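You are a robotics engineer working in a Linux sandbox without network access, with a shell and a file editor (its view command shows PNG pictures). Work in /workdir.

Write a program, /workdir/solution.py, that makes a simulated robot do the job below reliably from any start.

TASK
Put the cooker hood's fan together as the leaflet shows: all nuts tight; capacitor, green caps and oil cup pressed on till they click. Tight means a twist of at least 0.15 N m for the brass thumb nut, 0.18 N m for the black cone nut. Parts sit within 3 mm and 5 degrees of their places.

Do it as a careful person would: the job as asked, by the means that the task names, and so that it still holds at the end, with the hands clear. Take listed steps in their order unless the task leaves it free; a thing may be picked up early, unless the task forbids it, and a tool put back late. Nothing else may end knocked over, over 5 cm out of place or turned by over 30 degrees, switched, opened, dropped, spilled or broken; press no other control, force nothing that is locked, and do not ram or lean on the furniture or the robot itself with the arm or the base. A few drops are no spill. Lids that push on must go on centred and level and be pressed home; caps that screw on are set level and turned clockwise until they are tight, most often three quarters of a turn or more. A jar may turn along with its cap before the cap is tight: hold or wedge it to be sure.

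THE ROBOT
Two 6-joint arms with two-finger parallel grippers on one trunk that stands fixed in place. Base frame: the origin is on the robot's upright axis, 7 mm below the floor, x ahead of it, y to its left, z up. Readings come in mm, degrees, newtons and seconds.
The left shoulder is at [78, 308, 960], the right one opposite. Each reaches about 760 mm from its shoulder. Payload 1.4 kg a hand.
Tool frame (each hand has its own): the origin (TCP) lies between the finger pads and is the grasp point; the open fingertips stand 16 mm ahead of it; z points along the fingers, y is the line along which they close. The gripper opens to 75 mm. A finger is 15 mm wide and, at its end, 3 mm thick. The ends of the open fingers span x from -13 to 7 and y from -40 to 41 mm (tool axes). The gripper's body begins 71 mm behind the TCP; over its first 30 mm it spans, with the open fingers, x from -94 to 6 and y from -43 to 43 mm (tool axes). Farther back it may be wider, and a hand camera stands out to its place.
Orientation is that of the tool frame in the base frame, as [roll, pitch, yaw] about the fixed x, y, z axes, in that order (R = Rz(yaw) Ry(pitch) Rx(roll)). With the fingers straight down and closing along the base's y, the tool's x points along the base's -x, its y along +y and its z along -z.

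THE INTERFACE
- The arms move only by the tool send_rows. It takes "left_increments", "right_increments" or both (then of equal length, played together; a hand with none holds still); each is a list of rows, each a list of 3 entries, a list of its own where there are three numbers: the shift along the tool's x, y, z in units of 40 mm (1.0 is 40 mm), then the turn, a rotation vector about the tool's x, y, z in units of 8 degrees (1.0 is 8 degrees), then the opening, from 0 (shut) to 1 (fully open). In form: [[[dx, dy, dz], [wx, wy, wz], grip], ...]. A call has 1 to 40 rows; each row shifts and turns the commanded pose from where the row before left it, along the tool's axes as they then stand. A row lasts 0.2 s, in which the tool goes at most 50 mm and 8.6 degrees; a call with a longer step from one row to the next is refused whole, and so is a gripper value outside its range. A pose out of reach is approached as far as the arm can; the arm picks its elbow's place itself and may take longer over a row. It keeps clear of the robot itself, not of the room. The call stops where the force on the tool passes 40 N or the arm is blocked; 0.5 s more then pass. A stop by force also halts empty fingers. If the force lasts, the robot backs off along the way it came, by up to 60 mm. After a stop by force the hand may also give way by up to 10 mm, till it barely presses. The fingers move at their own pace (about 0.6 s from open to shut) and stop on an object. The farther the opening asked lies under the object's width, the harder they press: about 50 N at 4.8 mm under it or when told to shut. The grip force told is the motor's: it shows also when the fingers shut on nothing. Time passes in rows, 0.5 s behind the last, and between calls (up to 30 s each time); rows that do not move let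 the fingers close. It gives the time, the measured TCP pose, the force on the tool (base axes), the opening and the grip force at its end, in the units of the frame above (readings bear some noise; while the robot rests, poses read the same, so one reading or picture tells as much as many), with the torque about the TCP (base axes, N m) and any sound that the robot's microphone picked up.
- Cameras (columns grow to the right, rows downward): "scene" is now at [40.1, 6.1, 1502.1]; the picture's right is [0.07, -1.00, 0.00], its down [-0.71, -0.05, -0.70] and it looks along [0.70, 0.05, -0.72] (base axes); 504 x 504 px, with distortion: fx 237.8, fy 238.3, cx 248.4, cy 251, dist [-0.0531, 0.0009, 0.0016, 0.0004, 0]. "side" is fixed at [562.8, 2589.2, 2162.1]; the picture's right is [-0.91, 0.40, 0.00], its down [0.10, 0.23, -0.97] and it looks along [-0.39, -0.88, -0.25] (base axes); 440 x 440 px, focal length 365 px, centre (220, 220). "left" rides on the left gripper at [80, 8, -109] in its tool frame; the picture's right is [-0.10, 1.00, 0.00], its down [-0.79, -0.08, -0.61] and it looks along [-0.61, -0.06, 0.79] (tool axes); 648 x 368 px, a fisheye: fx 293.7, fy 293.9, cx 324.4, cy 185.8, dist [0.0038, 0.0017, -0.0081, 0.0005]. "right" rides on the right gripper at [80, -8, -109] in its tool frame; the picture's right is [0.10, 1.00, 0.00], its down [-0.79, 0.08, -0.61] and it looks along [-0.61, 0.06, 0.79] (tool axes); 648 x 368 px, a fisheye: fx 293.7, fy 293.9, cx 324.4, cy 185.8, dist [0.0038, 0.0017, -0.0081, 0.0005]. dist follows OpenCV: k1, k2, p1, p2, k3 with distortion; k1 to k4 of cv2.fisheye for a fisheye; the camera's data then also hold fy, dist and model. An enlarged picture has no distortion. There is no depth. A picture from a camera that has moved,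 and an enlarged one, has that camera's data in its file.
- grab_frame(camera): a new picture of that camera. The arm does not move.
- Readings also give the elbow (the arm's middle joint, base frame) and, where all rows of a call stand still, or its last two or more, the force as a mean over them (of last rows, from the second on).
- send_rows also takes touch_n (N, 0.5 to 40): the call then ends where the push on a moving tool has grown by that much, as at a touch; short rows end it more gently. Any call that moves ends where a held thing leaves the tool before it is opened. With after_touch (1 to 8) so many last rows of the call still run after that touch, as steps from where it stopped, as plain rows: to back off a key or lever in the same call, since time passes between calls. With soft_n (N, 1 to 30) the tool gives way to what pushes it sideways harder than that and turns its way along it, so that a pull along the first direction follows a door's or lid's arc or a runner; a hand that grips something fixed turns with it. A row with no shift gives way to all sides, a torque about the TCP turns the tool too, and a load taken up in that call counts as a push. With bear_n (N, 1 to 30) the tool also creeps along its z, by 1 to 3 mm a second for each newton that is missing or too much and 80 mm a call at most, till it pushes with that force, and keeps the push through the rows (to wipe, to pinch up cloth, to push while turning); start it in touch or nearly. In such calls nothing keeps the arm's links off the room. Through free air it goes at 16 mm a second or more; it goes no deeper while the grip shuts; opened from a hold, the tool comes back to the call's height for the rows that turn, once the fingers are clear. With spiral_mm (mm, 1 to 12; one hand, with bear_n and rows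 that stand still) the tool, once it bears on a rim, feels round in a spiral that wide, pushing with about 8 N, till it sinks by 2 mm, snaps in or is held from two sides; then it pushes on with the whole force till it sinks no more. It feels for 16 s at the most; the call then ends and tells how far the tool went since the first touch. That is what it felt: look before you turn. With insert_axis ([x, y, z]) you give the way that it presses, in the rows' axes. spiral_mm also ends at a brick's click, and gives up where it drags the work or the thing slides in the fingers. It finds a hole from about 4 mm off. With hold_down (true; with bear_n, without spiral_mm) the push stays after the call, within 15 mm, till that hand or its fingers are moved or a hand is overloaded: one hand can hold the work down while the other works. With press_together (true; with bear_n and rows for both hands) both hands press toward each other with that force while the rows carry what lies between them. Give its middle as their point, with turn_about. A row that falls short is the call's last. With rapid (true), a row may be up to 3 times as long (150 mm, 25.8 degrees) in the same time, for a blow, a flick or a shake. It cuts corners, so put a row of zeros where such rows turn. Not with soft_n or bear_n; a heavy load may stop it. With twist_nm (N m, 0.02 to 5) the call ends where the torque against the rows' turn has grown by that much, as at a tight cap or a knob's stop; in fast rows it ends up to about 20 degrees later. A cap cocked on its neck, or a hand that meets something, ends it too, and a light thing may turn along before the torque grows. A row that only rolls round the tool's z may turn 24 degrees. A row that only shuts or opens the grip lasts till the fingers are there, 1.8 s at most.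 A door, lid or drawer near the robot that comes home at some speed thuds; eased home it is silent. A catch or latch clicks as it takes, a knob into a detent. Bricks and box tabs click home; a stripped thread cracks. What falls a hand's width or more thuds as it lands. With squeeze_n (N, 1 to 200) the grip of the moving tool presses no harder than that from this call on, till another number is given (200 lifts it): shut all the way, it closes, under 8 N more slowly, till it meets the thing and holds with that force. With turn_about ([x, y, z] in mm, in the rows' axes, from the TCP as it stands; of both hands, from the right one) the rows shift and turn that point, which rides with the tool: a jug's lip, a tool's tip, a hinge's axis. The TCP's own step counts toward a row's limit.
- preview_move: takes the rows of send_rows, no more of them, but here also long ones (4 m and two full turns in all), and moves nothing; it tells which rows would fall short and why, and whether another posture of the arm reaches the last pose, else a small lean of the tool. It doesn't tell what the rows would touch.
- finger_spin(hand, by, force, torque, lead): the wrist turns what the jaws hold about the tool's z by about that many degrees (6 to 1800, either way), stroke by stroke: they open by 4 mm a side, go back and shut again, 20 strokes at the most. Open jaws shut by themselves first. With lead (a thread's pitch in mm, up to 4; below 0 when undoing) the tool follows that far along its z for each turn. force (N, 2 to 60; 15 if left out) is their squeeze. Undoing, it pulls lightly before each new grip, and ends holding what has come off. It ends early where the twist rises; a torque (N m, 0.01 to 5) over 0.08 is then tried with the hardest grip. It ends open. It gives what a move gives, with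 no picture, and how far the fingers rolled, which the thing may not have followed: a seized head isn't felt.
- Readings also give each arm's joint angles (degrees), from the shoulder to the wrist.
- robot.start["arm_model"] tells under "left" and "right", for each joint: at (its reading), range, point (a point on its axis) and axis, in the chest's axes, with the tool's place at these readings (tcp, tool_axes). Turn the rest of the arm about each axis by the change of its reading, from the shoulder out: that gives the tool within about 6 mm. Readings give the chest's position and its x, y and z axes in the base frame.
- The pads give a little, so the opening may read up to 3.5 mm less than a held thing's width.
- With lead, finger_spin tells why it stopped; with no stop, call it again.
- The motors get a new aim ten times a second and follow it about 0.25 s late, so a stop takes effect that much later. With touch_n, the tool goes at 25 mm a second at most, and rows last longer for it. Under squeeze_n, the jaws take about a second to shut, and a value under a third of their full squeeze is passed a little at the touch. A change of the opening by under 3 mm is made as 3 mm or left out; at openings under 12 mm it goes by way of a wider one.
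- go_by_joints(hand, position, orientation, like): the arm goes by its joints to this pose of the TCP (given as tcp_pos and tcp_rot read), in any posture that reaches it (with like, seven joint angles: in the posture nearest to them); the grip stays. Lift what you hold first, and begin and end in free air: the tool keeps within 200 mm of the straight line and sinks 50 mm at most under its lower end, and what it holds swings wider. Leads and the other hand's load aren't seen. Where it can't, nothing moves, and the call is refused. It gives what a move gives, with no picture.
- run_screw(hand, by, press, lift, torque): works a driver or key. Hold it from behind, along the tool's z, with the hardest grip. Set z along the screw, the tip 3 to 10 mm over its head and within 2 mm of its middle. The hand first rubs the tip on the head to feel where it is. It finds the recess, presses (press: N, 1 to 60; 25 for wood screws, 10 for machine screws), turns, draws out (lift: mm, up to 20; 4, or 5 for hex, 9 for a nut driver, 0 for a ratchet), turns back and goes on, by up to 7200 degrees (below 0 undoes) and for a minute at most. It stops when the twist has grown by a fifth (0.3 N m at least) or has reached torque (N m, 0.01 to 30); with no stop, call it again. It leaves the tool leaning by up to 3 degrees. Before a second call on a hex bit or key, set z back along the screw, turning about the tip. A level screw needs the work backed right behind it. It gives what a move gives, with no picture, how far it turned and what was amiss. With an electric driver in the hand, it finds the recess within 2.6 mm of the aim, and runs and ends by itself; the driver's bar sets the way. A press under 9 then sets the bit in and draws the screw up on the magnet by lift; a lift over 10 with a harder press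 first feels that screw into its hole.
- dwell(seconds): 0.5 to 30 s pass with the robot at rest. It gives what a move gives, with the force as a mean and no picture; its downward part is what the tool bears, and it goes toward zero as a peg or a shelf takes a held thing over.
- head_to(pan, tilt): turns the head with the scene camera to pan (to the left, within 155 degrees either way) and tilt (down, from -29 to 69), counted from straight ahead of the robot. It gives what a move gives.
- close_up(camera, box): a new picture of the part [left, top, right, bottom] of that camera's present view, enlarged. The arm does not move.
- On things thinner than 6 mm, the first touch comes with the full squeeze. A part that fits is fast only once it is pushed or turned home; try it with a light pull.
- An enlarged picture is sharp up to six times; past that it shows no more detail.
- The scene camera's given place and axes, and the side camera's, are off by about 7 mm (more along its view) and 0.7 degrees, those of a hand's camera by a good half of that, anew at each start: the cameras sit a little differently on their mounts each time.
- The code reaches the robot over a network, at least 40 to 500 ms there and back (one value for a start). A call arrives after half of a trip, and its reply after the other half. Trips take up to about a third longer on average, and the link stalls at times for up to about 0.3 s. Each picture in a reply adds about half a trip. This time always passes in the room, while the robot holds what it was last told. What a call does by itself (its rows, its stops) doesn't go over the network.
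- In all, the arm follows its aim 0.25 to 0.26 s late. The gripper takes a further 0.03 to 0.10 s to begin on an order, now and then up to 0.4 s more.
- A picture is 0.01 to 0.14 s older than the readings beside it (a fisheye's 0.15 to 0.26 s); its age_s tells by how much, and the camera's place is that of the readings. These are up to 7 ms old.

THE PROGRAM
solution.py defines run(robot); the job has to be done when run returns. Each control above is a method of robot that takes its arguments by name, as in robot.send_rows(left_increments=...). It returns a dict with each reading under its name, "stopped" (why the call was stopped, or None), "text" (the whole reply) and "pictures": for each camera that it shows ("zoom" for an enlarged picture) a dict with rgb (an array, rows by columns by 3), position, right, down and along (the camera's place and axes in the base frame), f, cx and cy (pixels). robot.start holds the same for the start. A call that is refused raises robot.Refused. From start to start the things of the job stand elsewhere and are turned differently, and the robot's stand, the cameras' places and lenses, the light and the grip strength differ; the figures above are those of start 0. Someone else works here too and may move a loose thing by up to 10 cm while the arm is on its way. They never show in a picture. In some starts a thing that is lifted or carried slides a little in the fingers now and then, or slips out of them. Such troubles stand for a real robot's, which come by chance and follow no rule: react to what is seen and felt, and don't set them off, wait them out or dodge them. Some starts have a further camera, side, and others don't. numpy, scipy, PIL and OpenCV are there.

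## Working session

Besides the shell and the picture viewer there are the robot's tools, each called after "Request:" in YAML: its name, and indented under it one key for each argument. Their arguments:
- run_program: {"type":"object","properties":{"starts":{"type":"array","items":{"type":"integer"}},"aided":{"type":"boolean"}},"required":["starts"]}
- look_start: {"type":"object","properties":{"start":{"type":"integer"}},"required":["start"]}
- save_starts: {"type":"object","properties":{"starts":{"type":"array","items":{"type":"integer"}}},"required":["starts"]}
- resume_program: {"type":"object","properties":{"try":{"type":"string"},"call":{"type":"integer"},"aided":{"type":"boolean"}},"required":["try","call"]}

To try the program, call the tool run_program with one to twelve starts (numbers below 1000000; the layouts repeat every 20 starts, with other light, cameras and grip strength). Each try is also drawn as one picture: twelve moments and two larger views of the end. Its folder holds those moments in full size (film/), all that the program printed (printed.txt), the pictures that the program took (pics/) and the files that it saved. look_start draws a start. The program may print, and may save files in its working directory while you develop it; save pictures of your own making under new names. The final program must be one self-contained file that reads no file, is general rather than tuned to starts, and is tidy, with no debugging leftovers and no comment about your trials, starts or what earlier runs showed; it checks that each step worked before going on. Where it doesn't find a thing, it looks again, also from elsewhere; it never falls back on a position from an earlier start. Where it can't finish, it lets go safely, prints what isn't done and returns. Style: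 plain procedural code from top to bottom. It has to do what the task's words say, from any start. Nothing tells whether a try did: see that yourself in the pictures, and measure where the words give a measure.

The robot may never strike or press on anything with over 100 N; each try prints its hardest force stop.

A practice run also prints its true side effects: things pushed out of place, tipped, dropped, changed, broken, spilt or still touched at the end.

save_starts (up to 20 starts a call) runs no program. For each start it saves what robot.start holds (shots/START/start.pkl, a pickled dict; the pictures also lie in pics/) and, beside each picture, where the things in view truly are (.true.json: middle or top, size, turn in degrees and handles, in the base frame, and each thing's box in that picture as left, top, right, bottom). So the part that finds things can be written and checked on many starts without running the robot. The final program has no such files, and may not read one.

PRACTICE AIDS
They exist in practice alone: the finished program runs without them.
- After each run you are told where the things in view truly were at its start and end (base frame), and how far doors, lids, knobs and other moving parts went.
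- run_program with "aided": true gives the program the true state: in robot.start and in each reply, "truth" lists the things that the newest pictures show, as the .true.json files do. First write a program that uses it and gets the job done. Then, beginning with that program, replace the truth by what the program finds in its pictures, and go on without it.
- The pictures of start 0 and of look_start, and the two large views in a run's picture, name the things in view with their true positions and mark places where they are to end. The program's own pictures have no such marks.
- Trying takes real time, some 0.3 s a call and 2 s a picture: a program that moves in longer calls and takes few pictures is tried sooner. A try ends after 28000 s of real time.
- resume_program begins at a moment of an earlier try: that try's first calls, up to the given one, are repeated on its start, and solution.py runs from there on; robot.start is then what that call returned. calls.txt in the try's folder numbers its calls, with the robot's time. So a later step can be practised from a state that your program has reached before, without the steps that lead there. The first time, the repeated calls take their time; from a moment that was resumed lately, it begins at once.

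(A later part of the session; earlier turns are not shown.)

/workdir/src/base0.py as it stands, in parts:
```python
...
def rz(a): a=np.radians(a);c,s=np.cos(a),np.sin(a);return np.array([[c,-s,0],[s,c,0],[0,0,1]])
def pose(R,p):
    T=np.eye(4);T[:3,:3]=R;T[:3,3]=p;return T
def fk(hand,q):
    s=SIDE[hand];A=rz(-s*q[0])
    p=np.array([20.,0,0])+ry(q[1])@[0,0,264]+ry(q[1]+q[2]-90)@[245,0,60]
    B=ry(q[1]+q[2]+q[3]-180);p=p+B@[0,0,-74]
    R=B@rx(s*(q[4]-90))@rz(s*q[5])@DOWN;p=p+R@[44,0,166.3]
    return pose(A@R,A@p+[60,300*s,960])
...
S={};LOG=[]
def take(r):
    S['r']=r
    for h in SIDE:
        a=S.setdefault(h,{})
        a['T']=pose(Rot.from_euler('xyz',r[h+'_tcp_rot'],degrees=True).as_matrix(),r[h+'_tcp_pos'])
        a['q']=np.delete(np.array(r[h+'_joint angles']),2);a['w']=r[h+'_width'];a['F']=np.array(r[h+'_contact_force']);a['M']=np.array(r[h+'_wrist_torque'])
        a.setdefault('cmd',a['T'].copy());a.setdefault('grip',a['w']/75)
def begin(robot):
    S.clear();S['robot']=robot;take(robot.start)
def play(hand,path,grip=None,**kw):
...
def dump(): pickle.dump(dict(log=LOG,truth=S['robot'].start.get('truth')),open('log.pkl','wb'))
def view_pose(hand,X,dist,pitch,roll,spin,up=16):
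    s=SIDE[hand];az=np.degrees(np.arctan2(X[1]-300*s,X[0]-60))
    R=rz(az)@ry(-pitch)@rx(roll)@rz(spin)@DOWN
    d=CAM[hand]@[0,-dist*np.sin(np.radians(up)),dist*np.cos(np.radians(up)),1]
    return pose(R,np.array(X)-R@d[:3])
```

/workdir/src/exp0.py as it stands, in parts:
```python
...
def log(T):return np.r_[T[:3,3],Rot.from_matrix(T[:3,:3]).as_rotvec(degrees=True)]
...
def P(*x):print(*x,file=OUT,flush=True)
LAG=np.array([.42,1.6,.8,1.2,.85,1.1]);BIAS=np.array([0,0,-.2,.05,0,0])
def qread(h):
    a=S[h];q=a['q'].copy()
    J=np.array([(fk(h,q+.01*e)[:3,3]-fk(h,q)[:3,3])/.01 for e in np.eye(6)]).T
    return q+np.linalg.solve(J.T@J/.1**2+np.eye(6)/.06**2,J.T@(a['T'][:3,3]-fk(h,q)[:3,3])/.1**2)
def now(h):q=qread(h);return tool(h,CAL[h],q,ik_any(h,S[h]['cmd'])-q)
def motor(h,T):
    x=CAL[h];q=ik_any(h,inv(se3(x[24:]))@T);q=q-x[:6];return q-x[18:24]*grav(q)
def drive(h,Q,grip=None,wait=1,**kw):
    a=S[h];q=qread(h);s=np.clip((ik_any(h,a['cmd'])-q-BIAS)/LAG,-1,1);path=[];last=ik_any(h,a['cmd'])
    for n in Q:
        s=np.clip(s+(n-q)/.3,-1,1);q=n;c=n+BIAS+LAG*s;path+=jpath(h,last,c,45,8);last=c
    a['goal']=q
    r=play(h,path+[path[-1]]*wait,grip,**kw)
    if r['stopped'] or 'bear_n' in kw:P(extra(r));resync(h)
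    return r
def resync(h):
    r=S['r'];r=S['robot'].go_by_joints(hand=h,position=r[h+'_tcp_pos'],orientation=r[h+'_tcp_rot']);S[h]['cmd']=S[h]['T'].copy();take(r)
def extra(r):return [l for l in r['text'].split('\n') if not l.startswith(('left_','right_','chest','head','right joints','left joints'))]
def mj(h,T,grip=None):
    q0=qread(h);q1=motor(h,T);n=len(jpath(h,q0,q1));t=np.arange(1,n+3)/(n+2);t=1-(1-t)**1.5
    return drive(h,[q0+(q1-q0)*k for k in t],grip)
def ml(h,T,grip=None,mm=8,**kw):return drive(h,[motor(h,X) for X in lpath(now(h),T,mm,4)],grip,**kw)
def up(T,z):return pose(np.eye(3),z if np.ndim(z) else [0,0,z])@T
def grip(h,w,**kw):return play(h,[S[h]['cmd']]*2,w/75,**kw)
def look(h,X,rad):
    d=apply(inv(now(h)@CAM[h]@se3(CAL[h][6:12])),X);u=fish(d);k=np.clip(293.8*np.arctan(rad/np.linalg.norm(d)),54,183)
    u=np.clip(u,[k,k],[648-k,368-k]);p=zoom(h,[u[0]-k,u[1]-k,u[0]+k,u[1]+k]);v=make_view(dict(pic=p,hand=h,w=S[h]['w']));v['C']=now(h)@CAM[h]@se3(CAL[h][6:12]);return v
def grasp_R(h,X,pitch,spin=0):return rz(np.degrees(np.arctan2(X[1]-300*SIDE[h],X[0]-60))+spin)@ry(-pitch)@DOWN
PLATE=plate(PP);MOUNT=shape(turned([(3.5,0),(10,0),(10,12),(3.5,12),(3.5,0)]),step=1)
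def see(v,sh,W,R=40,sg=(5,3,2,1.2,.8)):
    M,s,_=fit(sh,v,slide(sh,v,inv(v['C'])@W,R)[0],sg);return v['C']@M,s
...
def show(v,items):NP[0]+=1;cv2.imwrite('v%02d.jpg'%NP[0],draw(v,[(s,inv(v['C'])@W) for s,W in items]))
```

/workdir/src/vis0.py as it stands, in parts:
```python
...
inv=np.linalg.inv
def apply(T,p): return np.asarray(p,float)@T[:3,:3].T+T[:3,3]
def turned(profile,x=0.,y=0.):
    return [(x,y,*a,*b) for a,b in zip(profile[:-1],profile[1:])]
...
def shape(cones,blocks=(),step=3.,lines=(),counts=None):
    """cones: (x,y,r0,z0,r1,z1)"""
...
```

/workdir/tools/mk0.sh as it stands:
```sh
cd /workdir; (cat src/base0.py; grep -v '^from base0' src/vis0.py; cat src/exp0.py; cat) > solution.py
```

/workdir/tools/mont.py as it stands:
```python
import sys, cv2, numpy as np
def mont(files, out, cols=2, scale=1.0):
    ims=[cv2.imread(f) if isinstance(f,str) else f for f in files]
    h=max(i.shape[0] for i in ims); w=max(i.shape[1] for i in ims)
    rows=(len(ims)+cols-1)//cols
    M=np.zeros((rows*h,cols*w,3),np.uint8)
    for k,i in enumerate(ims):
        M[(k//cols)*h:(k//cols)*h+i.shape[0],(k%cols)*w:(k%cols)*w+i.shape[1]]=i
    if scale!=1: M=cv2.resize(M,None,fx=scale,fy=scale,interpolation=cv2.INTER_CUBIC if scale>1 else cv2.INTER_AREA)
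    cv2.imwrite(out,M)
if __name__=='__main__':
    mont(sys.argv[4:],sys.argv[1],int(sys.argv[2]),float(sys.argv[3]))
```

View /workdir/tmp/a.png

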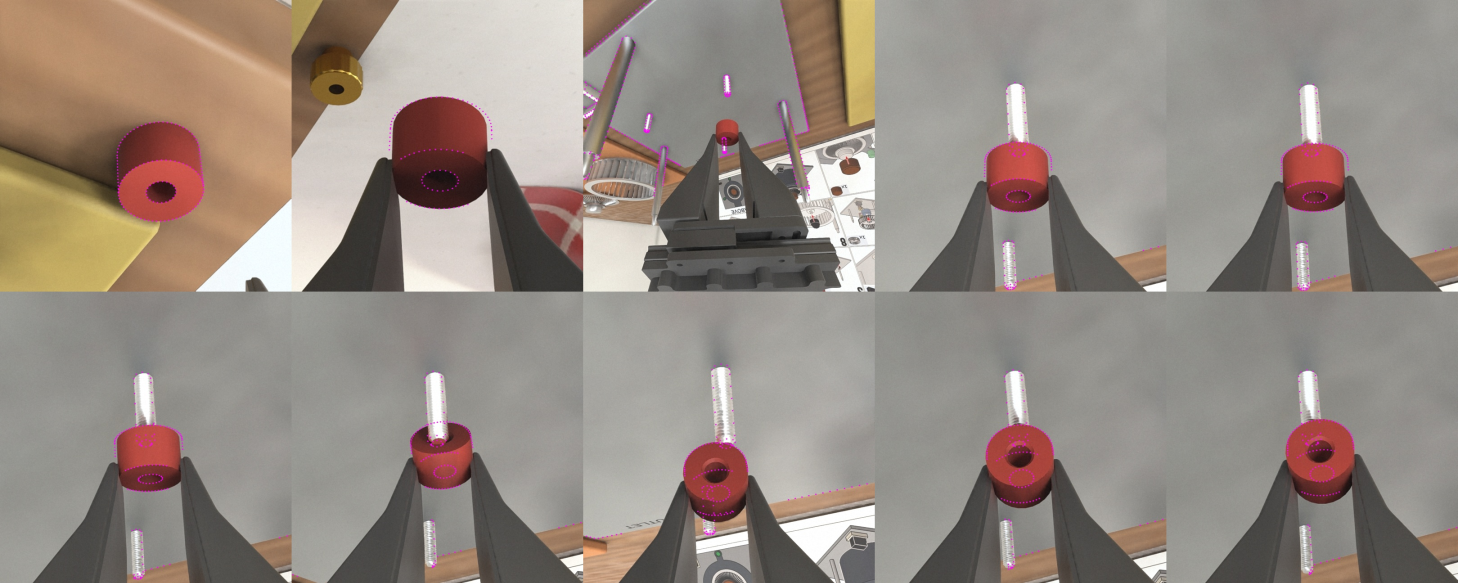

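```bash
cd /workdir
cat >> src/exp0.py <<'EOF'
def jac(h,H):
    q=qread(h);return np.array([((fk(h,q+.01*v)@H)[:3,3]-(fk(h,q)@H)[:3,3])/.01 for v in np.eye(6)]).T
def fine(h,H,X,tol=.45,n=14):
    for k in range(n):
        e=X-(now(h)@H)[:3,3];q=qread(h);A=jac(h,H);s=np.linalg.solve(A[:,[1,3,4]],e);miss=np.linalg.norm(A[:2,3:5]@s[1:])
        if miss<tol:break
        d=np.zeros(6);d[3:5]=s[1:];d[np.abs(d)<.07]=0
        play(h,[fk(h,q+d+BIAS+.9*LAG*np.sign(d))]*2+[fk(h,q+d+BIAS)])
    P('    fine',k,miss,e)
def land(h,H,X,push=3.):
    e=X-(now(h)@H)[:3,3];q=qread(h);A=jac(h,H);d=e[2]/A[2,1]
    r=play(h,[fk(h,q+BIAS+[0,t,0,0,0,0]) for t in np.linspace(1.6,1.6+d+.8,6)]);P('  landed',(now(h)@H)[:3,3]-X,S[h]['F'],extra(r))
NUT=shape(turned([(3.4,0),(7,0),(7,8),(11.5,8),(11.5,17),(10.5,18),(3.4,18),(3.4,0)]),step=1)
CAP=shape(turned([(0,0),(8,0),(8,16),(6,18),(0,18)]),step=1)
def pick(h,sh,X,pitch,zc,depth,spin=0,sq=200,w=40,rad=30):
    a=S[h];G=pose(grasp_R(h,X,pitch,spin),X);G[:3,3]=X+[0,0,zc]-G[:3,2]*depth
    mj(h,up(G,90),w/75);ml(h,up(G,35),mm=15)
    v=look(h,X,rad);O,s=see(v,sh,pose(np.eye(3),X));show(v,[(sh,O)]);P('part',O[:3,3],s);d=O[:3,3]-v['C'][:3,3];X2=v['C'][:3,3]+d*(X[2]-v['C'][2,3])/d[2];G=up(G,X2-X)
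    ml(h,G);P('err',now(h)[:3,3]-G[:3,3],qread(h)-a['goal'])
    grip(h,0,squeeze_n=sq);P('w',a['w'],S['r'][h+'_gripper_force']);H=inv(now(h))@pose(np.eye(3),X2);H[1,3]=0
    ml(h,up(G,100),mm=25)
    v=look(h,(now(h)@H)[:3,3],rad);O,s=see(v,sh,now(h)@H,100);show(v,[(sh,O)]);P('held',log(inv(H)@inv(now(h))@O),s);return inv(now(h))@O
EOF
sh tools/mk0.sh <<'EOF'
def run(robot):
    begin(robot);h='left';a=S[h];W=pose(rz(-88),[544,72,747]);X=np.array([357,481,757.])
    H=pick(h,NUT,X,0,13,9,50)
    St=apply(W,rz(210)@[62,0,36]);R=grasp_R(h,St,0);T=pose(R,St-R@H[:3,3]);T2=pose(grasp_R(h,St,25),T[:3,3])
    mj(h,up(T2,[-170,60,150]));mj(h,up(T2,110));ml(h,up(T,12),mm=15)
    v=look(h,St,120);W,s=see(v,PLATE,W);show(v,[(PLATE,W)]);P('plate',log(W),s,a['q'])
    St=apply(W,rz(210)@[62,0,36]);T=pose(R,St-R@H[:3,3])
    for off in [[0,0,0],[1.5,0,0],[0,1.5,0],[-1.5,0,0],[0,-2.5,0],[0,0,0]]:
        ml(h,up(T,15));ml(h,up(up(T,off),4));fine(h,H,St+off);P('off',off);land(h,H,St)
        v=look(h,St,30);O,s=see(v,NUT,now(h)@H);P('   slip',log(inv(H)@inv(now(h))@O),s,O[:3,3]-St);show(v,[(PLATE,W),(NUT,O)])
    for k in range(3):
        r=robot.finger_spin(hand=h,by=360,force=20,torque=.2,lead=1);take(r);P(extra(r),a['T'][:3,3],r['left_tcp_rot'],a['w'],a['M']);resync(h)
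        v=look(h,St,30);show(v,[(PLATE,W)])
    dump()
EOF
```

```text
(no output)
```

Request:
run_program:
  starts: [0]
  aided: true

```text
start 0: the program crashed; ended at 20 s after 9 calls; force stops 0; side effects: hf nut0 is still touched; picture: runs/014_start0/film.png
truly, at the start (base frame, mm): fan back plate middle [544.0, 72.0, 812.0], turned -88.0 degrees; fan motor middle [473.0, -179.0, 794.0], turned -84.0 degrees; rubber mount middle [342.0, 222.0, 753.0], turned -1.0 degrees; rubber mount middle [308.0, 516.0, 753.0], turned 102.0 degrees; rubber mount middle [396.0, 344.0, 763.0], turned 98.0 degrees; white shaft spacer middle [420.0, -320.0, 763.0], turned -28.0 degrees; fan impeller middle [618.0, -148.0, 778.0], turned 107.0 degrees; fan housing middle [526.0, 424.0, 818.0], turned -84.0 degrees; grease guard middle [686.0, -360.0, 778.0], turned -135.0 degrees; brass thumb nut middle [357.0, 481.0, 766.0], turned -172.0 degrees; brass thumb nut middle [444.0, 562.0, 756.0], turned -107.0 degrees; brass thumb nut middle [380.0, 442.0, 766.0], turned 92.0 degrees; black cone nut middle [416.0, -430.0, 767.0], turned -109.0 degrees; green push cap middle [408.0, 195.0, 755.0], turned 5.0 degrees; green push cap middle [638.0, 298.0, 766.0], turned -145.0 degrees; green push cap middle [320.0, 377.0, 756.0], turned 121.0 degrees
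truly, at the end (base frame, mm): fan back plate middle [544.0, 72.0, 812.0], turned -88.0 degrees; fan motor middle [473.0, -179.0, 794.0], turned -84.0 degrees; rubber mount middle [342.0, 222.0, 753.0], turned -1.0 degrees; rubber mount middle [308.0, 516.0, 753.0], turned 102.0 degrees; rubber mount middle [396.0, 344.0, 763.0], turned 98.0 degrees; white shaft spacer middle [420.0, -320.0, 763.0], turned -28.0 degrees; fan impeller middle [618.0, -148.0, 778.0], turned 107.0 degrees; fan housing middle [526.0, 424.0, 818.0], turned -84.0 degrees; grease guard middle [686.0, -360.0, 778.0], turned -135.0 degrees; brass thumb nut middle [513.0, 121.0, 899.0], turned 86.0 degrees; brass thumb nut middle [444.0, 562.0, 756.0], turned -107.0 degrees; brass thumb nut middle [380.0, 442.0, 766.0], turned 92.0 degrees; black cone nut middle [416.0, -430.0, 767.0], turned -109.0 degrees; green push cap middle [408.0, 195.0, 755.0], turned 5.0 degrees; green push cap middle [638.0, 298.0, 766.0], turned -145.0 degrees; green push cap middle [320.0, 377.0, 756.0], turned 121.0 degrees
Traceback (most recent call last):
  File "solution.py", line 285, in run
    mj(h,up(T2,[-170,60,150]));mj(h,up(T2,110));ml(h,up(T,12),mm=15)
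                                                ~~^^^^^^^^^^^^^^^^^^
  File "solution.py", line 247, in ml
    def ml(h,T,grip=None,mm=8,**kw):return drive(h,[motor(h,X) for X in lpath(now(h),T,mm,4)],grip,**kw)
                                                    ~~~~~^^^^^
  File "solution.py", line 232, in motor
    x=CAL[h];q=ik_any(h,inv(se3(x[24:]))@T);q=q-x[:6];return q-x[18:24]*grav(q)
                                              ~^~~~~~
TypeError: unsupported operand type(s) for -: 'NoneType' and 'float'
```

```bash
cd /workdir && cat runs/014_start0/out.txt; python3 tools/mont.py tmp/a.png 6 .4 runs/014_start0/v*.jpg
```

```text
part [355.2  484.07 755.59] 0.40632569589785683
err [ 0.61 -1.12 -0.42] [ 0.12  0.36 -0.3   0.29  0.05 -0.11]
w 20.5 50.0
held [-1.09 -0.77  1.78  1.5   0.29 19.5 ] 0.4100401375125015
```

View /workdir/tmp/a.png

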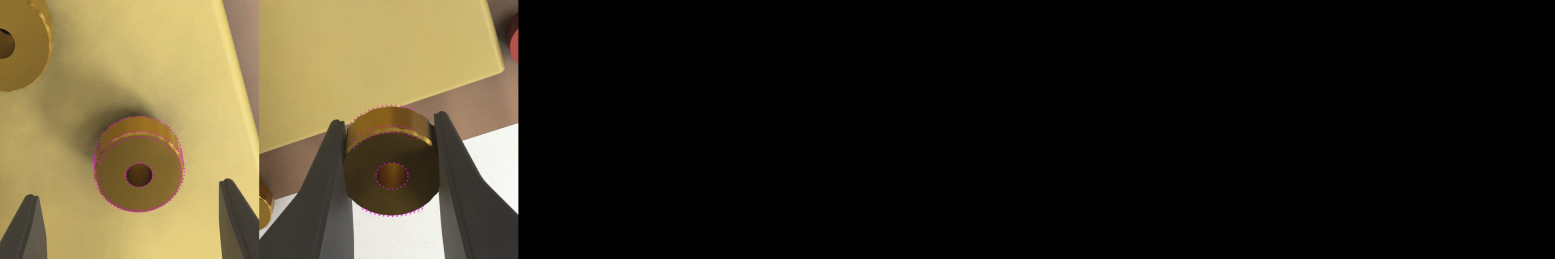

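```bash
cd /workdir && sh tools/mk0.sh <<'EOF'
def run(robot):
    begin(robot);h='left';a=S[h];W=pose(rz(-88),[544.7,72.5,747.5]);X=apply(W,[0,-100,75])
    G=pose(grasp_R(h,X,45),X);mj(h,up(G,90),.5);ml(h,G,mm=15);grip(h,0);P(a['w'],a['F'])
    for k in range(1,5):
        ml(h,up(G,[-25*k,0,0]),mm=5);P(now(h)[:3,3]-G[:3,3],a['F'])
    grip(h,40);ml(h,up(now(h),90),mm=20)
EOF
```

```text
(no output)
```

Request:
run_program:
  starts: [0]
  aided: true

```text
start 0: the program ran to its end; ended at 22 s after 9 calls; force stops 0; side effects: none; picture: runs/015_start0/film.png
truly, at the start (base frame, mm): fan back plate middle [544.0, 72.0, 812.0], turned -88.0 degrees; fan motor middle [473.0, -179.0, 794.0], turned -84.0 degrees; rubber mount middle [342.0, 222.0, 753.0], turned -1.0 degrees; rubber mount middle [308.0, 516.0, 753.0], turned 102.0 degrees; rubber mount middle [396.0, 344.0, 763.0], turned 98.0 degrees; white shaft spacer middle [420.0, -320.0, 763.0], turned -28.0 degrees; fan impeller middle [618.0, -148.0, 778.0], turned 107.0 degrees; fan housing middle [526.0, 424.0, 818.0], turned -84.0 degrees; grease guard middle [686.0, -360.0, 778.0], turned -135.0 degrees; brass thumb nut middle [357.0, 481.0, 766.0], turned -172.0 degrees; brass thumb nut middle [444.0, 562.0, 756.0], turned -107.0 degrees; brass thumb nut middle [380.0, 442.0, 766.0], turned 92.0 degrees; black cone nut middle [416.0, -430.0, 767.0], turned -109.0 degrees; green push cap middle [408.0, 195.0, 755.0], turned 5.0 degrees; green push cap middle [638.0, 298.0, 766.0], turned -145.0 degrees; green push cap middle [320.0, 377.0, 756.0], turned 121.0 degrees
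truly, at the end (base frame, mm): fan back plate middle [453.0, 79.0, 812.0], turned -89.0 degrees; fan motor middle [473.0, -179.0, 794.0], turned -84.0 degrees; rubber mount middle [342.0, 222.0, 753.0], turned -1.0 degrees; rubber mount middle [308.0, 516.0, 753.0], turned 102.0 degrees; rubber mount middle [396.0, 344.0, 763.0], turned 98.0 degrees; white shaft spacer middle [420.0, -320.0, 763.0], turned -28.0 degrees; fan impeller middle [618.0, -148.0, 778.0], turned 107.0 degrees; fan housing middle [526.0, 424.0, 818.0], turned -84.0 degrees; grease guard middle [686.0, -360.0, 778.0], turned -135.0 degrees; brass thumb nut middle [357.0, 481.0, 766.0], turned -172.0 degrees; brass thumb nut middle [444.0, 562.0, 756.0], turned -107.0 degrees; brass thumb nut middle [380.0, 442.0, 766.0], turned 92.0 degrees; black cone nut middle [416.0, -430.0, 767.0], turned -109.0 degrees; green push cap middle [350.0, 203.0, 755.0], turned -104.0 degrees; green push cap middle [638.0, 298.0, 766.0], turned -145.0 degrees; green push cap middle [320.0, 377.0, 756.0], turned 121.0 degrees
```

```bash
cd /workdir && cat runs/015_start0/out.txt
```

```text
9.6 [-0.6  2.7  2.5]
[-14.31   4.03  -2.8 ] [ 8.8 -2.2 -7.2]
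[-39.49   9.14  -3.18] [ 6.7 -1.6 -6.9]
[-64.05   8.58  -3.04] [ 7.1  0.6 -5.9]
[-93.25   8.05  -3.02] [ 6.2 -2.1 -7.1]
```

```bash
cd /workdir
sh tools/mk0.sh <<'EOF'
NUT=shape(turned([(3.4,0),(7,0),(7,8),(11.2,8),(11.2,17),(10.5,18),(3.4,18),(3.4,0)]),step=1)
def run(robot):
    begin(robot);h='left';a=S[h];resync(h);W=pose(rz(-89),[453,79,747]);X=np.array([357,481,757.])
    mj(h,pose(grasp_R(h,X,15),[300,400,950]))
    H=pick(h,NUT,X,15,13,9,50)
    St=apply(W,rz(210)@[62,0,36]);R=grasp_R(h,St,15,-20);T=pose(R,St-R@H[:3,3])
    mj(h,up(T,[-100,160,130]));mj(h,up(T,110));ml(h,up(T,30),mm=15)
    v=look(h,St,120);W,s=see(v,PLATE,W);show(v,[(PLATE,W)]);P('plate',log(W),s,a['q'])
    St=apply(W,rz(210)@[62,0,36]);T=pose(R,St-R@H[:3,3])
    resync('right');mj('right',view_pose('right',St,260,25,0,0,25))
    for off in [[0,0,0],[1.5,0,0],[0,1.5,0],[-1.5,0,0],[0,-2.5,0],[0,0,0]]:
        ml(h,up(T,15));ml(h,up(up(T,off),4));fine(h,H,St+off);P('off',off);land(h,H,St)
        v=look(h,St,30);O,s=see(v,NUT,now(h)@H);P('   slip',log(inv(H)@inv(now(h))@O),s,O[:3,3]-St);show(v,[(PLATE,W),(NUT,O)]);show(look('right',St,20),[])
    for k in range(3):
        r=robot.finger_spin(hand=h,by=360,force=20,torque=.2,lead=1);take(r);P(extra(r),a['T'][:3,3],r['left_tcp_rot'],a['w'],a['M']);resync(h)
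        show(look('right',St,20),[])
    dump()
EOF
```

```text
(no output)
```

Request:
resume_program:
  try: "015_start0"
  call: 9
  aided: true

```text
start 0: the program crashed; ended at 83 s after 37 calls; force stops 0; side effects: hf nut0 is still touched; picture: runs/016_start0/film.png
truly, at the start (base frame, mm): fan back plate middle [544.0, 72.0, 812.0], turned -88.0 degrees; fan motor middle [473.0, -179.0, 794.0], turned -84.0 degrees; rubber mount middle [342.0, 222.0, 753.0], turned -1.0 degrees; rubber mount middle [308.0, 516.0, 753.0], turned 102.0 degrees; rubber mount middle [396.0, 344.0, 763.0], turned 98.0 degrees; white shaft spacer middle [420.0, -320.0, 763.0], turned -28.0 degrees; fan impeller middle [618.0, -148.0, 778.0], turned 107.0 degrees; fan housing middle [526.0, 424.0, 818.0], turned -84.0 degrees; grease guard middle [686.0, -360.0, 778.0], turned -135.0 degrees; brass thumb nut middle [357.0, 481.0, 766.0], turned -172.0 degrees; brass thumb nut middle [444.0, 562.0, 756.0], turned -107.0 degrees; brass thumb nut middle [380.0, 442.0, 766.0], turned 92.0 degrees; black cone nut middle [416.0, -430.0, 767.0], turned -109.0 degrees; green push cap middle [408.0, 195.0, 755.0], turned 5.0 degrees; green push cap middle [638.0, 298.0, 766.0], turned -145.0 degrees; green push cap middle [320.0, 377.0, 756.0], turned 121.0 degrees
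truly, at the end (base frame, mm): fan back plate middle [453.0, 79.0, 812.0], turned -89.0 degrees; fan motor middle [473.0, -179.0, 794.0], turned -84.0 degrees; rubber mount middle [342.0, 222.0, 753.0], turned -1.0 degrees; rubber mount middle [308.0, 516.0, 753.0], turned 102.0 degrees; rubber mount middle [396.0, 344.0, 763.0], turned 98.0 degrees; white shaft spacer middle [420.0, -320.0, 763.0], turned -28.0 degrees; fan impeller middle [618.0, -148.0, 778.0], turned 107.0 degrees; fan housing middle [526.0, 424.0, 818.0], turned -84.0 degrees; grease guard middle [686.0, -360.0, 778.0], turned -135.0 degrees; brass thumb nut middle [433.0, 128.0, 841.0], turned 63.0 degrees; brass thumb nut middle [444.0, 562.0, 756.0], turned -107.0 degrees; brass thumb nut middle [380.0, 442.0, 766.0], turned 92.0 degrees; black cone nut middle [416.0, -430.0, 767.0], turned -109.0 degrees; green push cap middle [350.0, 202.0, 755.0], turned -103.0 degrees; green push cap middle [638.0, 298.0, 766.0], turned -145.0 degrees; green push cap middle [320.0, 377.0, 756.0], turned 121.0 degrees
Traceback (most recent call last):
  File "solution.py", line 292, in run
    ml(h,up(T,15));ml(h,up(up(T,off),4));fine(h,H,St+off);P('off',off);land(h,H,St)
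                                         ~~~~^^^^^^^^^^^^
  File "solution.py", line 266, in fine
    play(h,[fk(h,q+d+BIAS+.9*LAG*np.sign(d))]*2+[fk(h,q+d+BIAS)])
    ~~~~^^^^^^^^^^^^^^^^^^^^^^^^^^^^^^^^^^^^^^^^^^^^^^^^^^^^^^^^^
  File "solution.py", line 47, in play
    r=S['robot'].send_rows(**{hand+'_increments':rows[i:i+40]},**kw);take(r)
Refused: row 1 steps farther than a row can; nothing moved
```

```bash
cd /workdir && d=$(ls -d runs/* | tail -1); echo $d; cat $d/out.txt; python3 tools/mont.py tmp/a.png 6 .4 $d/v*.jpg
```

```text
runs/016_start0
part [355.04 482.28 758.91] 0.2752788127030248
err [-0.75 -2.93 -1.58] [ 0.    0.23  0.26 -0.1  -0.22 -0.43]
w 20.6 50.1
held [-0.56  0.26 -0.41  1.12 -0.1   0.14] 0.5428880868656916
plate [454.08  79.06 747.19  -0.06  -0.08 -88.92] 0.6134239166565189 [ 23.8  32.8  96.5  40.8  83.3 -21.5]
    fine 13 1.4458080126939563 [-12.57   4.02 -36.87]
off [0, 0, 0]
  landed [ 5.33  2.36 36.45] [-1.5  0.4  0.8] ['clock: 77.1', 'left hand out of reach, approached as far as the arm can: row 3 (row 3: the arm would meet the other arm; short by 6.0 mm and 1.0 degrees)']
   slip [-1.05 -4.8   5.62  1.83 -1.01 -2.94] 0.488598664152389 [ 3.57  6.9  42.1 ]
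```

View /workdir/tmp/a.png

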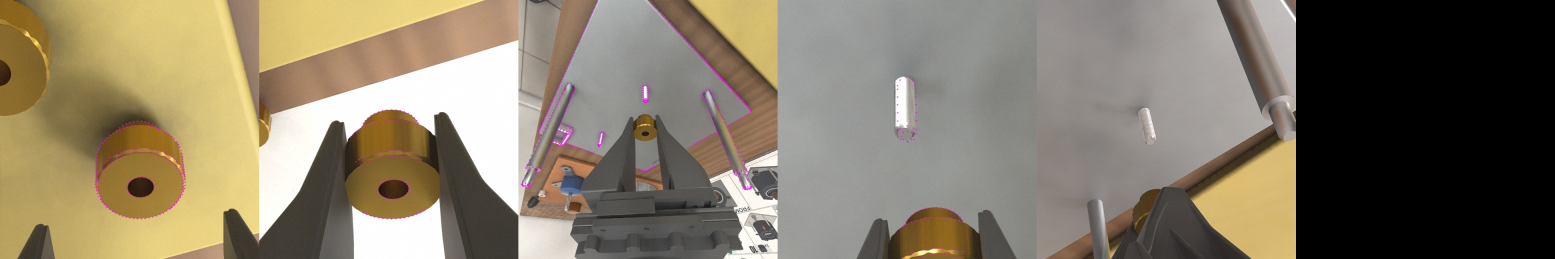

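```bash
cd /workdir && sed -i "s/view_pose('right',St,260,25,0,0,25)/view_pose('right',St,370,45,0,0,18)/" solution.py
```

```text
(no output)
```

Request:
resume_program:
  try: "015_start0"
  call: 9
  aided: true

```text
start 0: the program ran to its end; ended at 228 s after 102 calls; force stops 0; side effects: none; picture: runs/017_start0/film.png
truly, at the start (base frame, mm): fan back plate middle [544.0, 72.0, 812.0], turned -88.0 degrees; fan motor middle [473.0, -179.0, 794.0], turned -84.0 degrees; rubber mount middle [342.0, 222.0, 753.0], turned -1.0 degrees; rubber mount middle [308.0, 516.0, 753.0], turned 102.0 degrees; rubber mount middle [396.0, 344.0, 763.0], turned 98.0 degrees; white shaft spacer middle [420.0, -320.0, 763.0], turned -28.0 degrees; fan impeller middle [618.0, -148.0, 778.0], turned 107.0 degrees; fan housing middle [526.0, 424.0, 818.0], turned -84.0 degrees; grease guard middle [686.0, -360.0, 778.0], turned -135.0 degrees; brass thumb nut middle [357.0, 481.0, 766.0], turned -172.0 degrees; brass thumb nut middle [444.0, 562.0, 756.0], turned -107.0 degrees; brass thumb nut middle [380.0, 442.0, 766.0], turned 92.0 degrees; black cone nut middle [416.0, -430.0, 767.0], turned -109.0 degrees; green push cap middle [408.0, 195.0, 755.0], turned 5.0 degrees; green push cap middle [638.0, 298.0, 766.0], turned -145.0 degrees; green push cap middle [320.0, 377.0, 756.0], turned 121.0 degrees
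truly, at the end (base frame, mm): fan back plate middle [452.0, 79.0, 812.0], turned -89.0 degrees; fan motor middle [473.0, -179.0, 794.0], turned -84.0 degrees; rubber mount middle [342.0, 222.0, 753.0], turned -1.0 degrees; rubber mount middle [308.0, 516.0, 753.0], turned 102.0 degrees; rubber mount middle [396.0, 344.0, 763.0], turned 98.0 degrees; white shaft spacer middle [420.0, -320.0, 763.0], turned -28.0 degrees; fan impeller middle [618.0, -148.0, 778.0], turned 107.0 degrees; fan housing middle [526.0, 424.0, 818.0], turned -84.0 degrees; grease guard middle [686.0, -360.0, 778.0], turned -135.0 degrees; brass thumb nut middle [421.0, 132.0, 790.0], turned 24.0 degrees; brass thumb nut middle [444.0, 562.0, 756.0], turned -107.0 degrees; brass thumb nut middle [380.0, 442.0, 766.0], turned 92.0 degrees; black cone nut middle [416.0, -430.0, 767.0], turned -109.0 degrees; green push cap middle [350.0, 202.0, 755.0], turned -98.0 degrees; green push cap middle [638.0, 298.0, 766.0], turned -145.0 degrees; green push cap middle [320.0, 377.0, 756.0], turned 121.0 degrees
```

```bash
cd /workdir && d=$(ls -d runs/* | tail -1); echo $d; cat $d/out.txt; python3 tools/mont.py tmp/a.png 6 .4 $d/v*.jpg
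```

```text
runs/017_start0
part [355.   481.92 759.37] 0.26034701155823625
err [-0.62 -3.5  -1.31] [ 0.09  0.2   0.22  0.05 -0.22 -0.34]
w 20.6 50.1
held [-0.63 -0.04 -0.28  1.03  0.04  0.21] 0.5604855026075141
plate [454.12  79.05 747.46  -0.11  -0.13 -88.94] 0.5991416288281302 [ 23.7  32.7  96.6  40.7  83.3 -21.6]
    fine 13 0.9249100618404963 [-0.53 -0.47 -2.03]
off [0, 0, 0]
  landed [-1.15  1.22 -2.89] [-0.7  0.3  1. ] ['clock: 78.8']
   slip [-0.1  -0.01  0.1   0.34  0.44  0.52] 0.5250387058500016 [-1.09  1.31 -2.79]
    fine 2 0.43587472808258065 [-1.5   0.28 -2.61]
off [1.5, 0, 0]
  landed [-1.56  0.6  -1.43] [-2.6  1.   4.5] ['clock: 87.4']
   slip [ 0.06  0.68 -0.    7.45 -0.91  1.16] 0.5333081856055967 [-1.05  0.16 -1.43]
    fine 2 0.21976840916815854 [-3.4   1.6  -7.92]
off [0, 1.5, 0]
  landed [-0.72  1.32 -1.52] [-3.2  0.7  4.7] ['clock: 95.9']
   slip [ 0.01  0.46 -0.06  6.2  -0.54 -2.17] 0.5146915738247095 [-0.36  1.04 -1.57]
    fine 2 0.3784909377077146 [-1.83  0.39 -3.96]
off [-1.5, 0, 0]
  landed [-0.96  0.55 -1.38] [-3.7  2.4  4.5] ['clock: 104.3']
   slip [-0.01  0.3   0.05  5.98 -0.92  0.45] 0.48419879020519196 [-0.7   0.39 -1.32]
    fine 13 1.3174625688092212 [ 0.48  0.82 -1.73]
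off [0, -2.5, 0]
  landed [-0.74 -2.33  0.23] [-4.2  2.5  5.4] ['clock: 129.8']
   slip [ 0.03  0.49 -0.2   5.9  -0.31 -1.85] 0.5130108044289229 [-0.35 -2.65  0.04]
    fine 13 1.2555365972674302 [-2.57 -0.14 -6.09]
off [0, 0, 0]
  landed [-0.78  0.12 -2.22] [-2.7  0.9  3.8] ['clock: 154.9']
   slip [-0.18 -0.45 -0.43  0.46  0.52  0.73] 0.526316199216651 [-1.04  0.52 -2.66]
['clock: 215.6', 'stopped: the force on the tool changed by as much as was asked; the commanded pose is now the measured one', 'fingers rolled: 53.0', 'strokes: 2'] [454.2 120.8 829.4] [164.4, 10.1, 67.8] 74.8 [0.02 0.23 0.14]
['clock: 222.7', 'fingers rolled: 0.0', 'strokes: 0', 'stopped: the jaws are shut, and hold nothing'] [454.6 121.2 829.5] [164.3, 10.2, 67.9] 0.0 [-0.01 -0.01  0.01]
['clock: 226.4', 'fingers rolled: 0.0', 'strokes: 0', 'stopped: the jaws are shut, and hold nothing'] [454.6 121.2 829.5] [164.3, 10.2, 67.9] 0.0 [ 0.01  0.04 -0.03]
```

View /workdir/tmp/a.png

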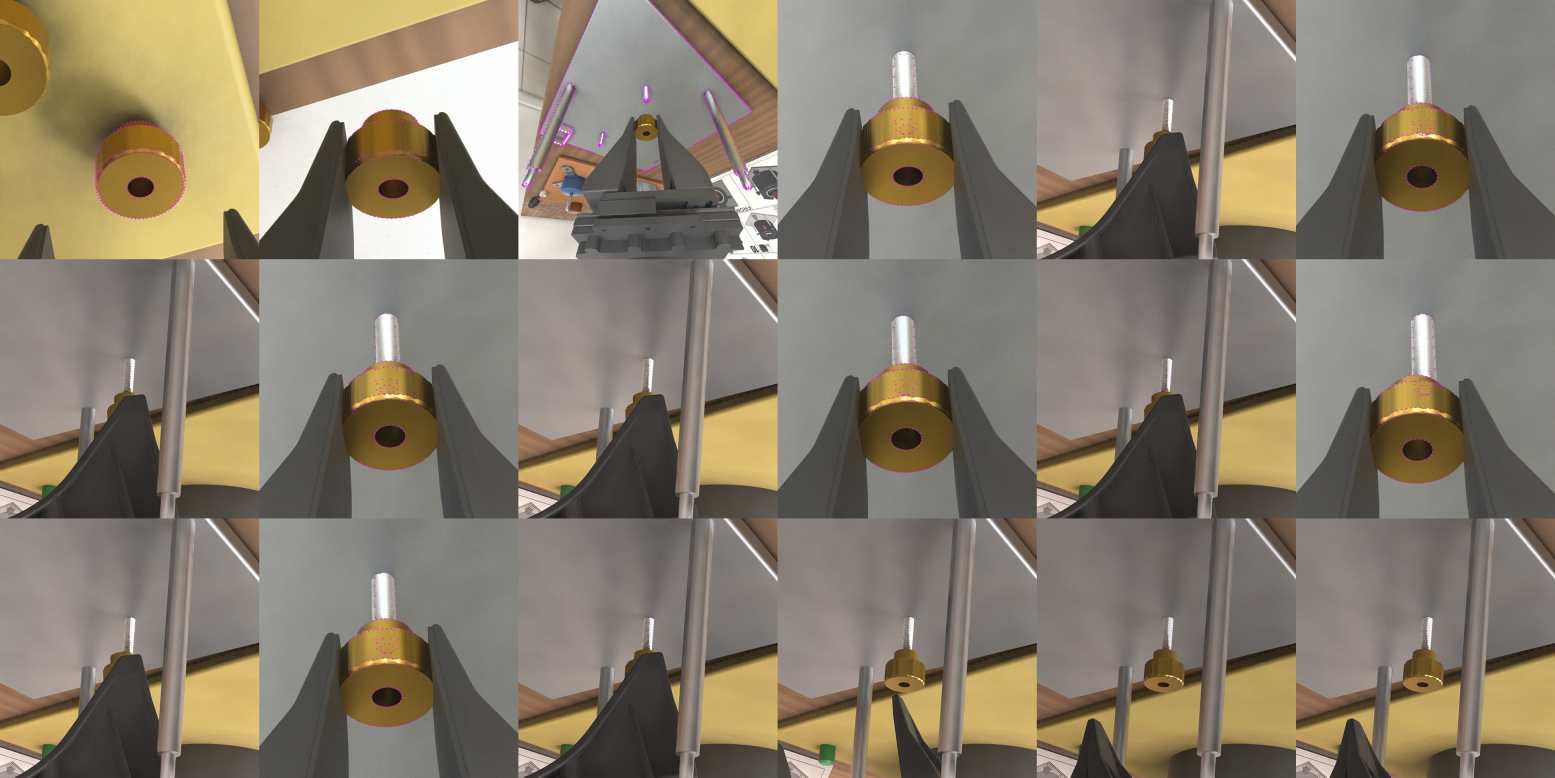

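```bash
cd /workdir && tail -12 runs/017_start0/calls.txt | cut -c1-150; sh tools/mk0.sh <<'EOF'
NUT=shape(turned([(3.4,0),(7,0),(7,8),(11.2,8),(11.2,17),(10.5,18),(3.4,18),(3.4,0)]),step=1)
def run(robot):
    begin(robot);h='left';a=S[h];resync(h);resync('right');W=pose(rz(-88.94),[454.1,79,747.4]);St=apply(W,rz(210)@[62,0,36]);T=now(h);z=-2.5;Z=T[2,3]-z
    def at(s):
        M=pose(rz(s),St)@pose(np.eye(3),-St)@T;M[2,3]=Z+z;return M
    cur=0
    for k in range(14):
        r=drive(h,[motor(h,at(s)) for s in np.linspace(cur,-25,12)[1:]],0);P('turned',now(h)[:3,3]-at(-25)[:3,3],qread(h)-a['goal'],a['F'],a['M'],a['w'],extra(r))
        grip(h,34);cur=50
        r=drive(h,[motor(h,at(s)) for s in np.linspace(-25,cur,12)[1:]]);P(' back',now(h)[:3,3]-at(cur)[:3,3],extra(r))
        v=look(h,St,30);O,s=see(v,NUT,pose(np.eye(3),St+[0,0,z]));d=O[:3,3]-v['C'][:3,3];t=(St-v['C'][:3,3])[:2]@d[:2]/(d[:2]@d[:2]);z=(v['C'][:3,3]+t*d-St)[2];P('   nut',s,O[:3,3]-St,z)
        if k%2:show(v,[(PLATE,W),(NUT,O)])
        grip(h,0)
    grip(h,34)
EOF
```

```text
100 154.9 s send_rows
101 155.1 s close_up
102 155.6 s close_up
103 215.6 s finger_spin
104 216.6 s go_by_joints
105 216.9 s close_up
106 222.7 s finger_spin
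107 223.7 s go_by_joints
108 224.0 s close_up
109 226.4 s finger_spin
110 227.4 s go_by_joints
111 227.7 s close_up
```

Request:
resume_program:
  try: "017_start0"
  call: 100
  aided: true

```text
start 0: the program ran to its end; ended at 300 s after 73 calls; force stops 0; side effects: hf nut0 is still touched; hf plate is still touched; picture: runs/018_start0/film.png
truly, at the start (base frame, mm): fan back plate middle [544.0, 72.0, 812.0], turned -88.0 degrees; fan motor middle [473.0, -179.0, 794.0], turned -84.0 degrees; rubber mount middle [342.0, 222.0, 753.0], turned -1.0 degrees; rubber mount middle [308.0, 516.0, 753.0], turned 102.0 degrees; rubber mount middle [396.0, 344.0, 763.0], turned 98.0 degrees; white shaft spacer middle [420.0, -320.0, 763.0], turned -28.0 degrees; fan impeller middle [618.0, -148.0, 778.0], turned 107.0 degrees; fan housing middle [526.0, 424.0, 818.0], turned -84.0 degrees; grease guard middle [686.0, -360.0, 778.0], turned -135.0 degrees; brass thumb nut middle [357.0, 481.0, 766.0], turned -172.0 degrees; brass thumb nut middle [444.0, 562.0, 756.0], turned -107.0 degrees; brass thumb nut middle [380.0, 442.0, 766.0], turned 92.0 degrees; black cone nut middle [416.0, -430.0, 767.0], turned -109.0 degrees; green push cap middle [408.0, 195.0, 755.0], turned 5.0 degrees; green push cap middle [638.0, 298.0, 766.0], turned -145.0 degrees; green push cap middle [320.0, 377.0, 756.0], turned 121.0 degrees
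truly, at the end (base frame, mm): fan back plate middle [453.0, 79.0, 812.0], turned -87.0 degrees; fan motor middle [473.0, -179.0, 794.0], turned -84.0 degrees; rubber mount middle [342.0, 222.0, 753.0], turned -1.0 degrees; rubber mount middle [308.0, 516.0, 753.0], turned 102.0 degrees; rubber mount middle [396.0, 344.0, 763.0], turned 98.0 degrees; white shaft spacer middle [420.0, -320.0, 763.0], turned -28.0 degrees; fan impeller middle [618.0, -148.0, 778.0], turned 107.0 degrees; fan housing middle [526.0, 424.0, 818.0], turned -84.0 degrees; grease guard middle [686.0, -360.0, 778.0], turned -135.0 degrees; brass thumb nut middle [419.0, 130.0, 788.0], turned -171.0 degrees; brass thumb nut middle [444.0, 562.0, 756.0], turned -107.0 degrees; brass thumb nut middle [380.0, 442.0, 766.0], turned 92.0 degrees; black cone nut middle [416.0, -430.0, 767.0], turned -109.0 degrees; green push cap middle [350.0, 202.0, 755.0], turned -101.0 degrees; green push cap middle [638.0, 298.0, 766.0], turned -145.0 degrees; green push cap middle [320.0, 377.0, 756.0], turned 121.0 degrees
```

```bash
cd /workdir && d=$(ls -d runs/* | tail -1); echo $d; cat $d/out.txt; python3 tools/mont.py tmp/a.png 7 .33 $d/v*.jpg
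```

```text
runs/018_start0
turned [ 0.15 -0.85 -0.03] [ 0.03  0.13 -0.15  0.07  0.09 -0.12] [-4.9  1.2  1.8] [-0.03 -0.38  0.04] 20.5 ['clock: 160.1']
 back [-0.67 -3.5  -0.17] ['clock: 164.9']
   nut 0.45432773464928855 [-1.3   1.32 -2.75] -3.9918564398020635
turned [-0.67  0.11  0.61] [ 0.12 -0.25  0.36 -0.23  0.59  0.28] [-3.8  0.9  2. ] [ 0.14 -0.04  0.01] 21.8 ['clock: 170.2']
 back [-0.69 -4.49  0.94] ['clock: 174.9']
   nut 0.5034265591223986 [-1.64  0.3  -3.1 ] -4.706868093993876
turned [-0.57  0.01  0.98] [ 0.1  -0.11  0.01  0.18  0.5   0.27] [-4.6  0.7  2.2] [ 0.03 -0.18  0.07] 20.5 ['clock: 180.3']
 back [ 0.74 -2.72  0.94] ['clock: 185.1']
   nut 0.48425247996806303 [-1.28  1.7  -3.18] -4.393840755241058
turned [-0.26 -1.5   0.41] [ 0.22  0.15 -0.31  0.33  0.29 -0.12] [-3.4 -0.2  0.3] [ 0.13 -0.19  0.02] 21.6 ['clock: 190.6']
 back [-0.08 -3.73  0.93] ['clock: 195.4']
   nut 0.496935501226925 [-1.51  0.8  -3.69] -5.17546560856772
turned [-0.96 -0.91  1.18] [ 0.22 -0.   -0.24  0.47  0.49  0.38] [-3.2  0.   3.5] [ 0.12 -0.1   0.06] 20.6 ['clock: 200.7']
 back [-0.66 -5.    1.73] ['clock: 205.4']
   nut 0.46735337568902585 [-2.27 -0.56 -3.51] -5.78060756026116
turned [-0.55 -1.41  1.49] [ 0.2   0.15 -0.58  0.78  0.3   0.17] [-5.3  0.7  1.4] [ 0.09 -0.3   0.06] 21.5 ['clock: 210.7']
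 back [-0.13 -4.99  1.55] ['clock: 215.5']
   nut 0.48444848745410607 [-2.68 -0.58 -3.51] -6.193102635653645
turned [-0.69 -2.11  1.35] [ 0.33  0.02 -0.32  0.43  0.39  0.17] [-4.7 -0.2  1.6] [ 0.13 -0.33  0.07] 21.6 ['clock: 220.9']
 back [ 2.03 -4.93  2.73] ['clock: 225.7']
   nut 0.49892926280542566 [-2.29 -0.04 -4.09] -6.420227790063336
turned [-0.1  -4.17  2.34] [ 0.49 -0.08 -0.39  0.3   0.2   0.07] [-4.2 -0.6  2. ] [ 0.28 -0.12  0.06] 20.4 ['clock: 230.9']
 back [ 1.27 -4.39  0.95] ['clock: 235.8']
   nut 0.4942792057926628 [-2.27  0.38 -4.22] -6.469173262445224
turned [-0.46 -3.77  0.61] [ 0.47  0.25 -0.53  0.41  0.21  0.07] [-5.4  0.2  1. ] [ 0.15 -0.39  0.03] 21.7 ['clock: 241.5']
 back [ 0.31 -5.43 -0.51] ['clock: 246.1']
   nut 0.5106469094767851 [-3.01 -0.94 -4.62] -7.62330025536005
turned [-1.19 -3.29  0.26] [ 0.31  0.05 -0.07  0.03 -0.1   0.18] [-4.   0.1  1.6] [ 0.1  -0.1   0.05] 21.4 ['clock: 251.3']
 back [ 1.05 -6.04  0.82] ['clock: 255.9']
   nut 0.4946953714947091 [-2.9  -1.07 -5.1 ] -8.018705168608449
turned [-0.48 -4.33  0.57] [ 0.4   0.2  -0.41  0.19 -0.1   0.27] [-6.1  0.   0.6] [ 0.08 -0.3   0.01] 20.6 ['clock: 261.3']
 back [ 0.86 -4.52  0.44] ['clock: 266.0']
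   nut 0.4177047719875384 [-2.18 -0.17 -5.38] -7.5318612723543765
turned [-1.09 -3.91 -0.77] [ 0.39  0.33 -0.3   0.11 -0.1   0.17] [-3.4 -0.5  2.5] [ 0.17 -0.18  0.04] 21.8 ['clock: 271.3']
 back [ 1.74 -4.86  1.79] ['clock: 276.2']
   nut 0.4899607849754854 [-2.91 -0.43 -5.03] -7.989689202696695
turned [-0.66 -5.56  1.38] [ 0.37  0.06 -0.38  0.19 -0.58 -0.03] [-4.3 -0.7  0.3] [ 0.32 -0.21  0.06] 20.5 ['clock: 281.5']
 back [ 1.95 -4.8   1.34] ['clock: 286.2']
   nut 0.47708748542022433 [-3.08 -0.47 -5.12] -8.232716788096809
turned [-0.91 -5.84  0.7 ] [ 0.35  0.07 -0.22 -0.06 -0.68  0.17] [-3.8 -0.1 -0.1] [ 0.05 -0.2   0.04] 21.3 ['clock: 291.5']
 back [ 1.52 -5.8   0.44] ['clock: 296.3']
   nut 0.5125493426297336 [-3.11 -1.24 -5.54] -8.663426217220945
```

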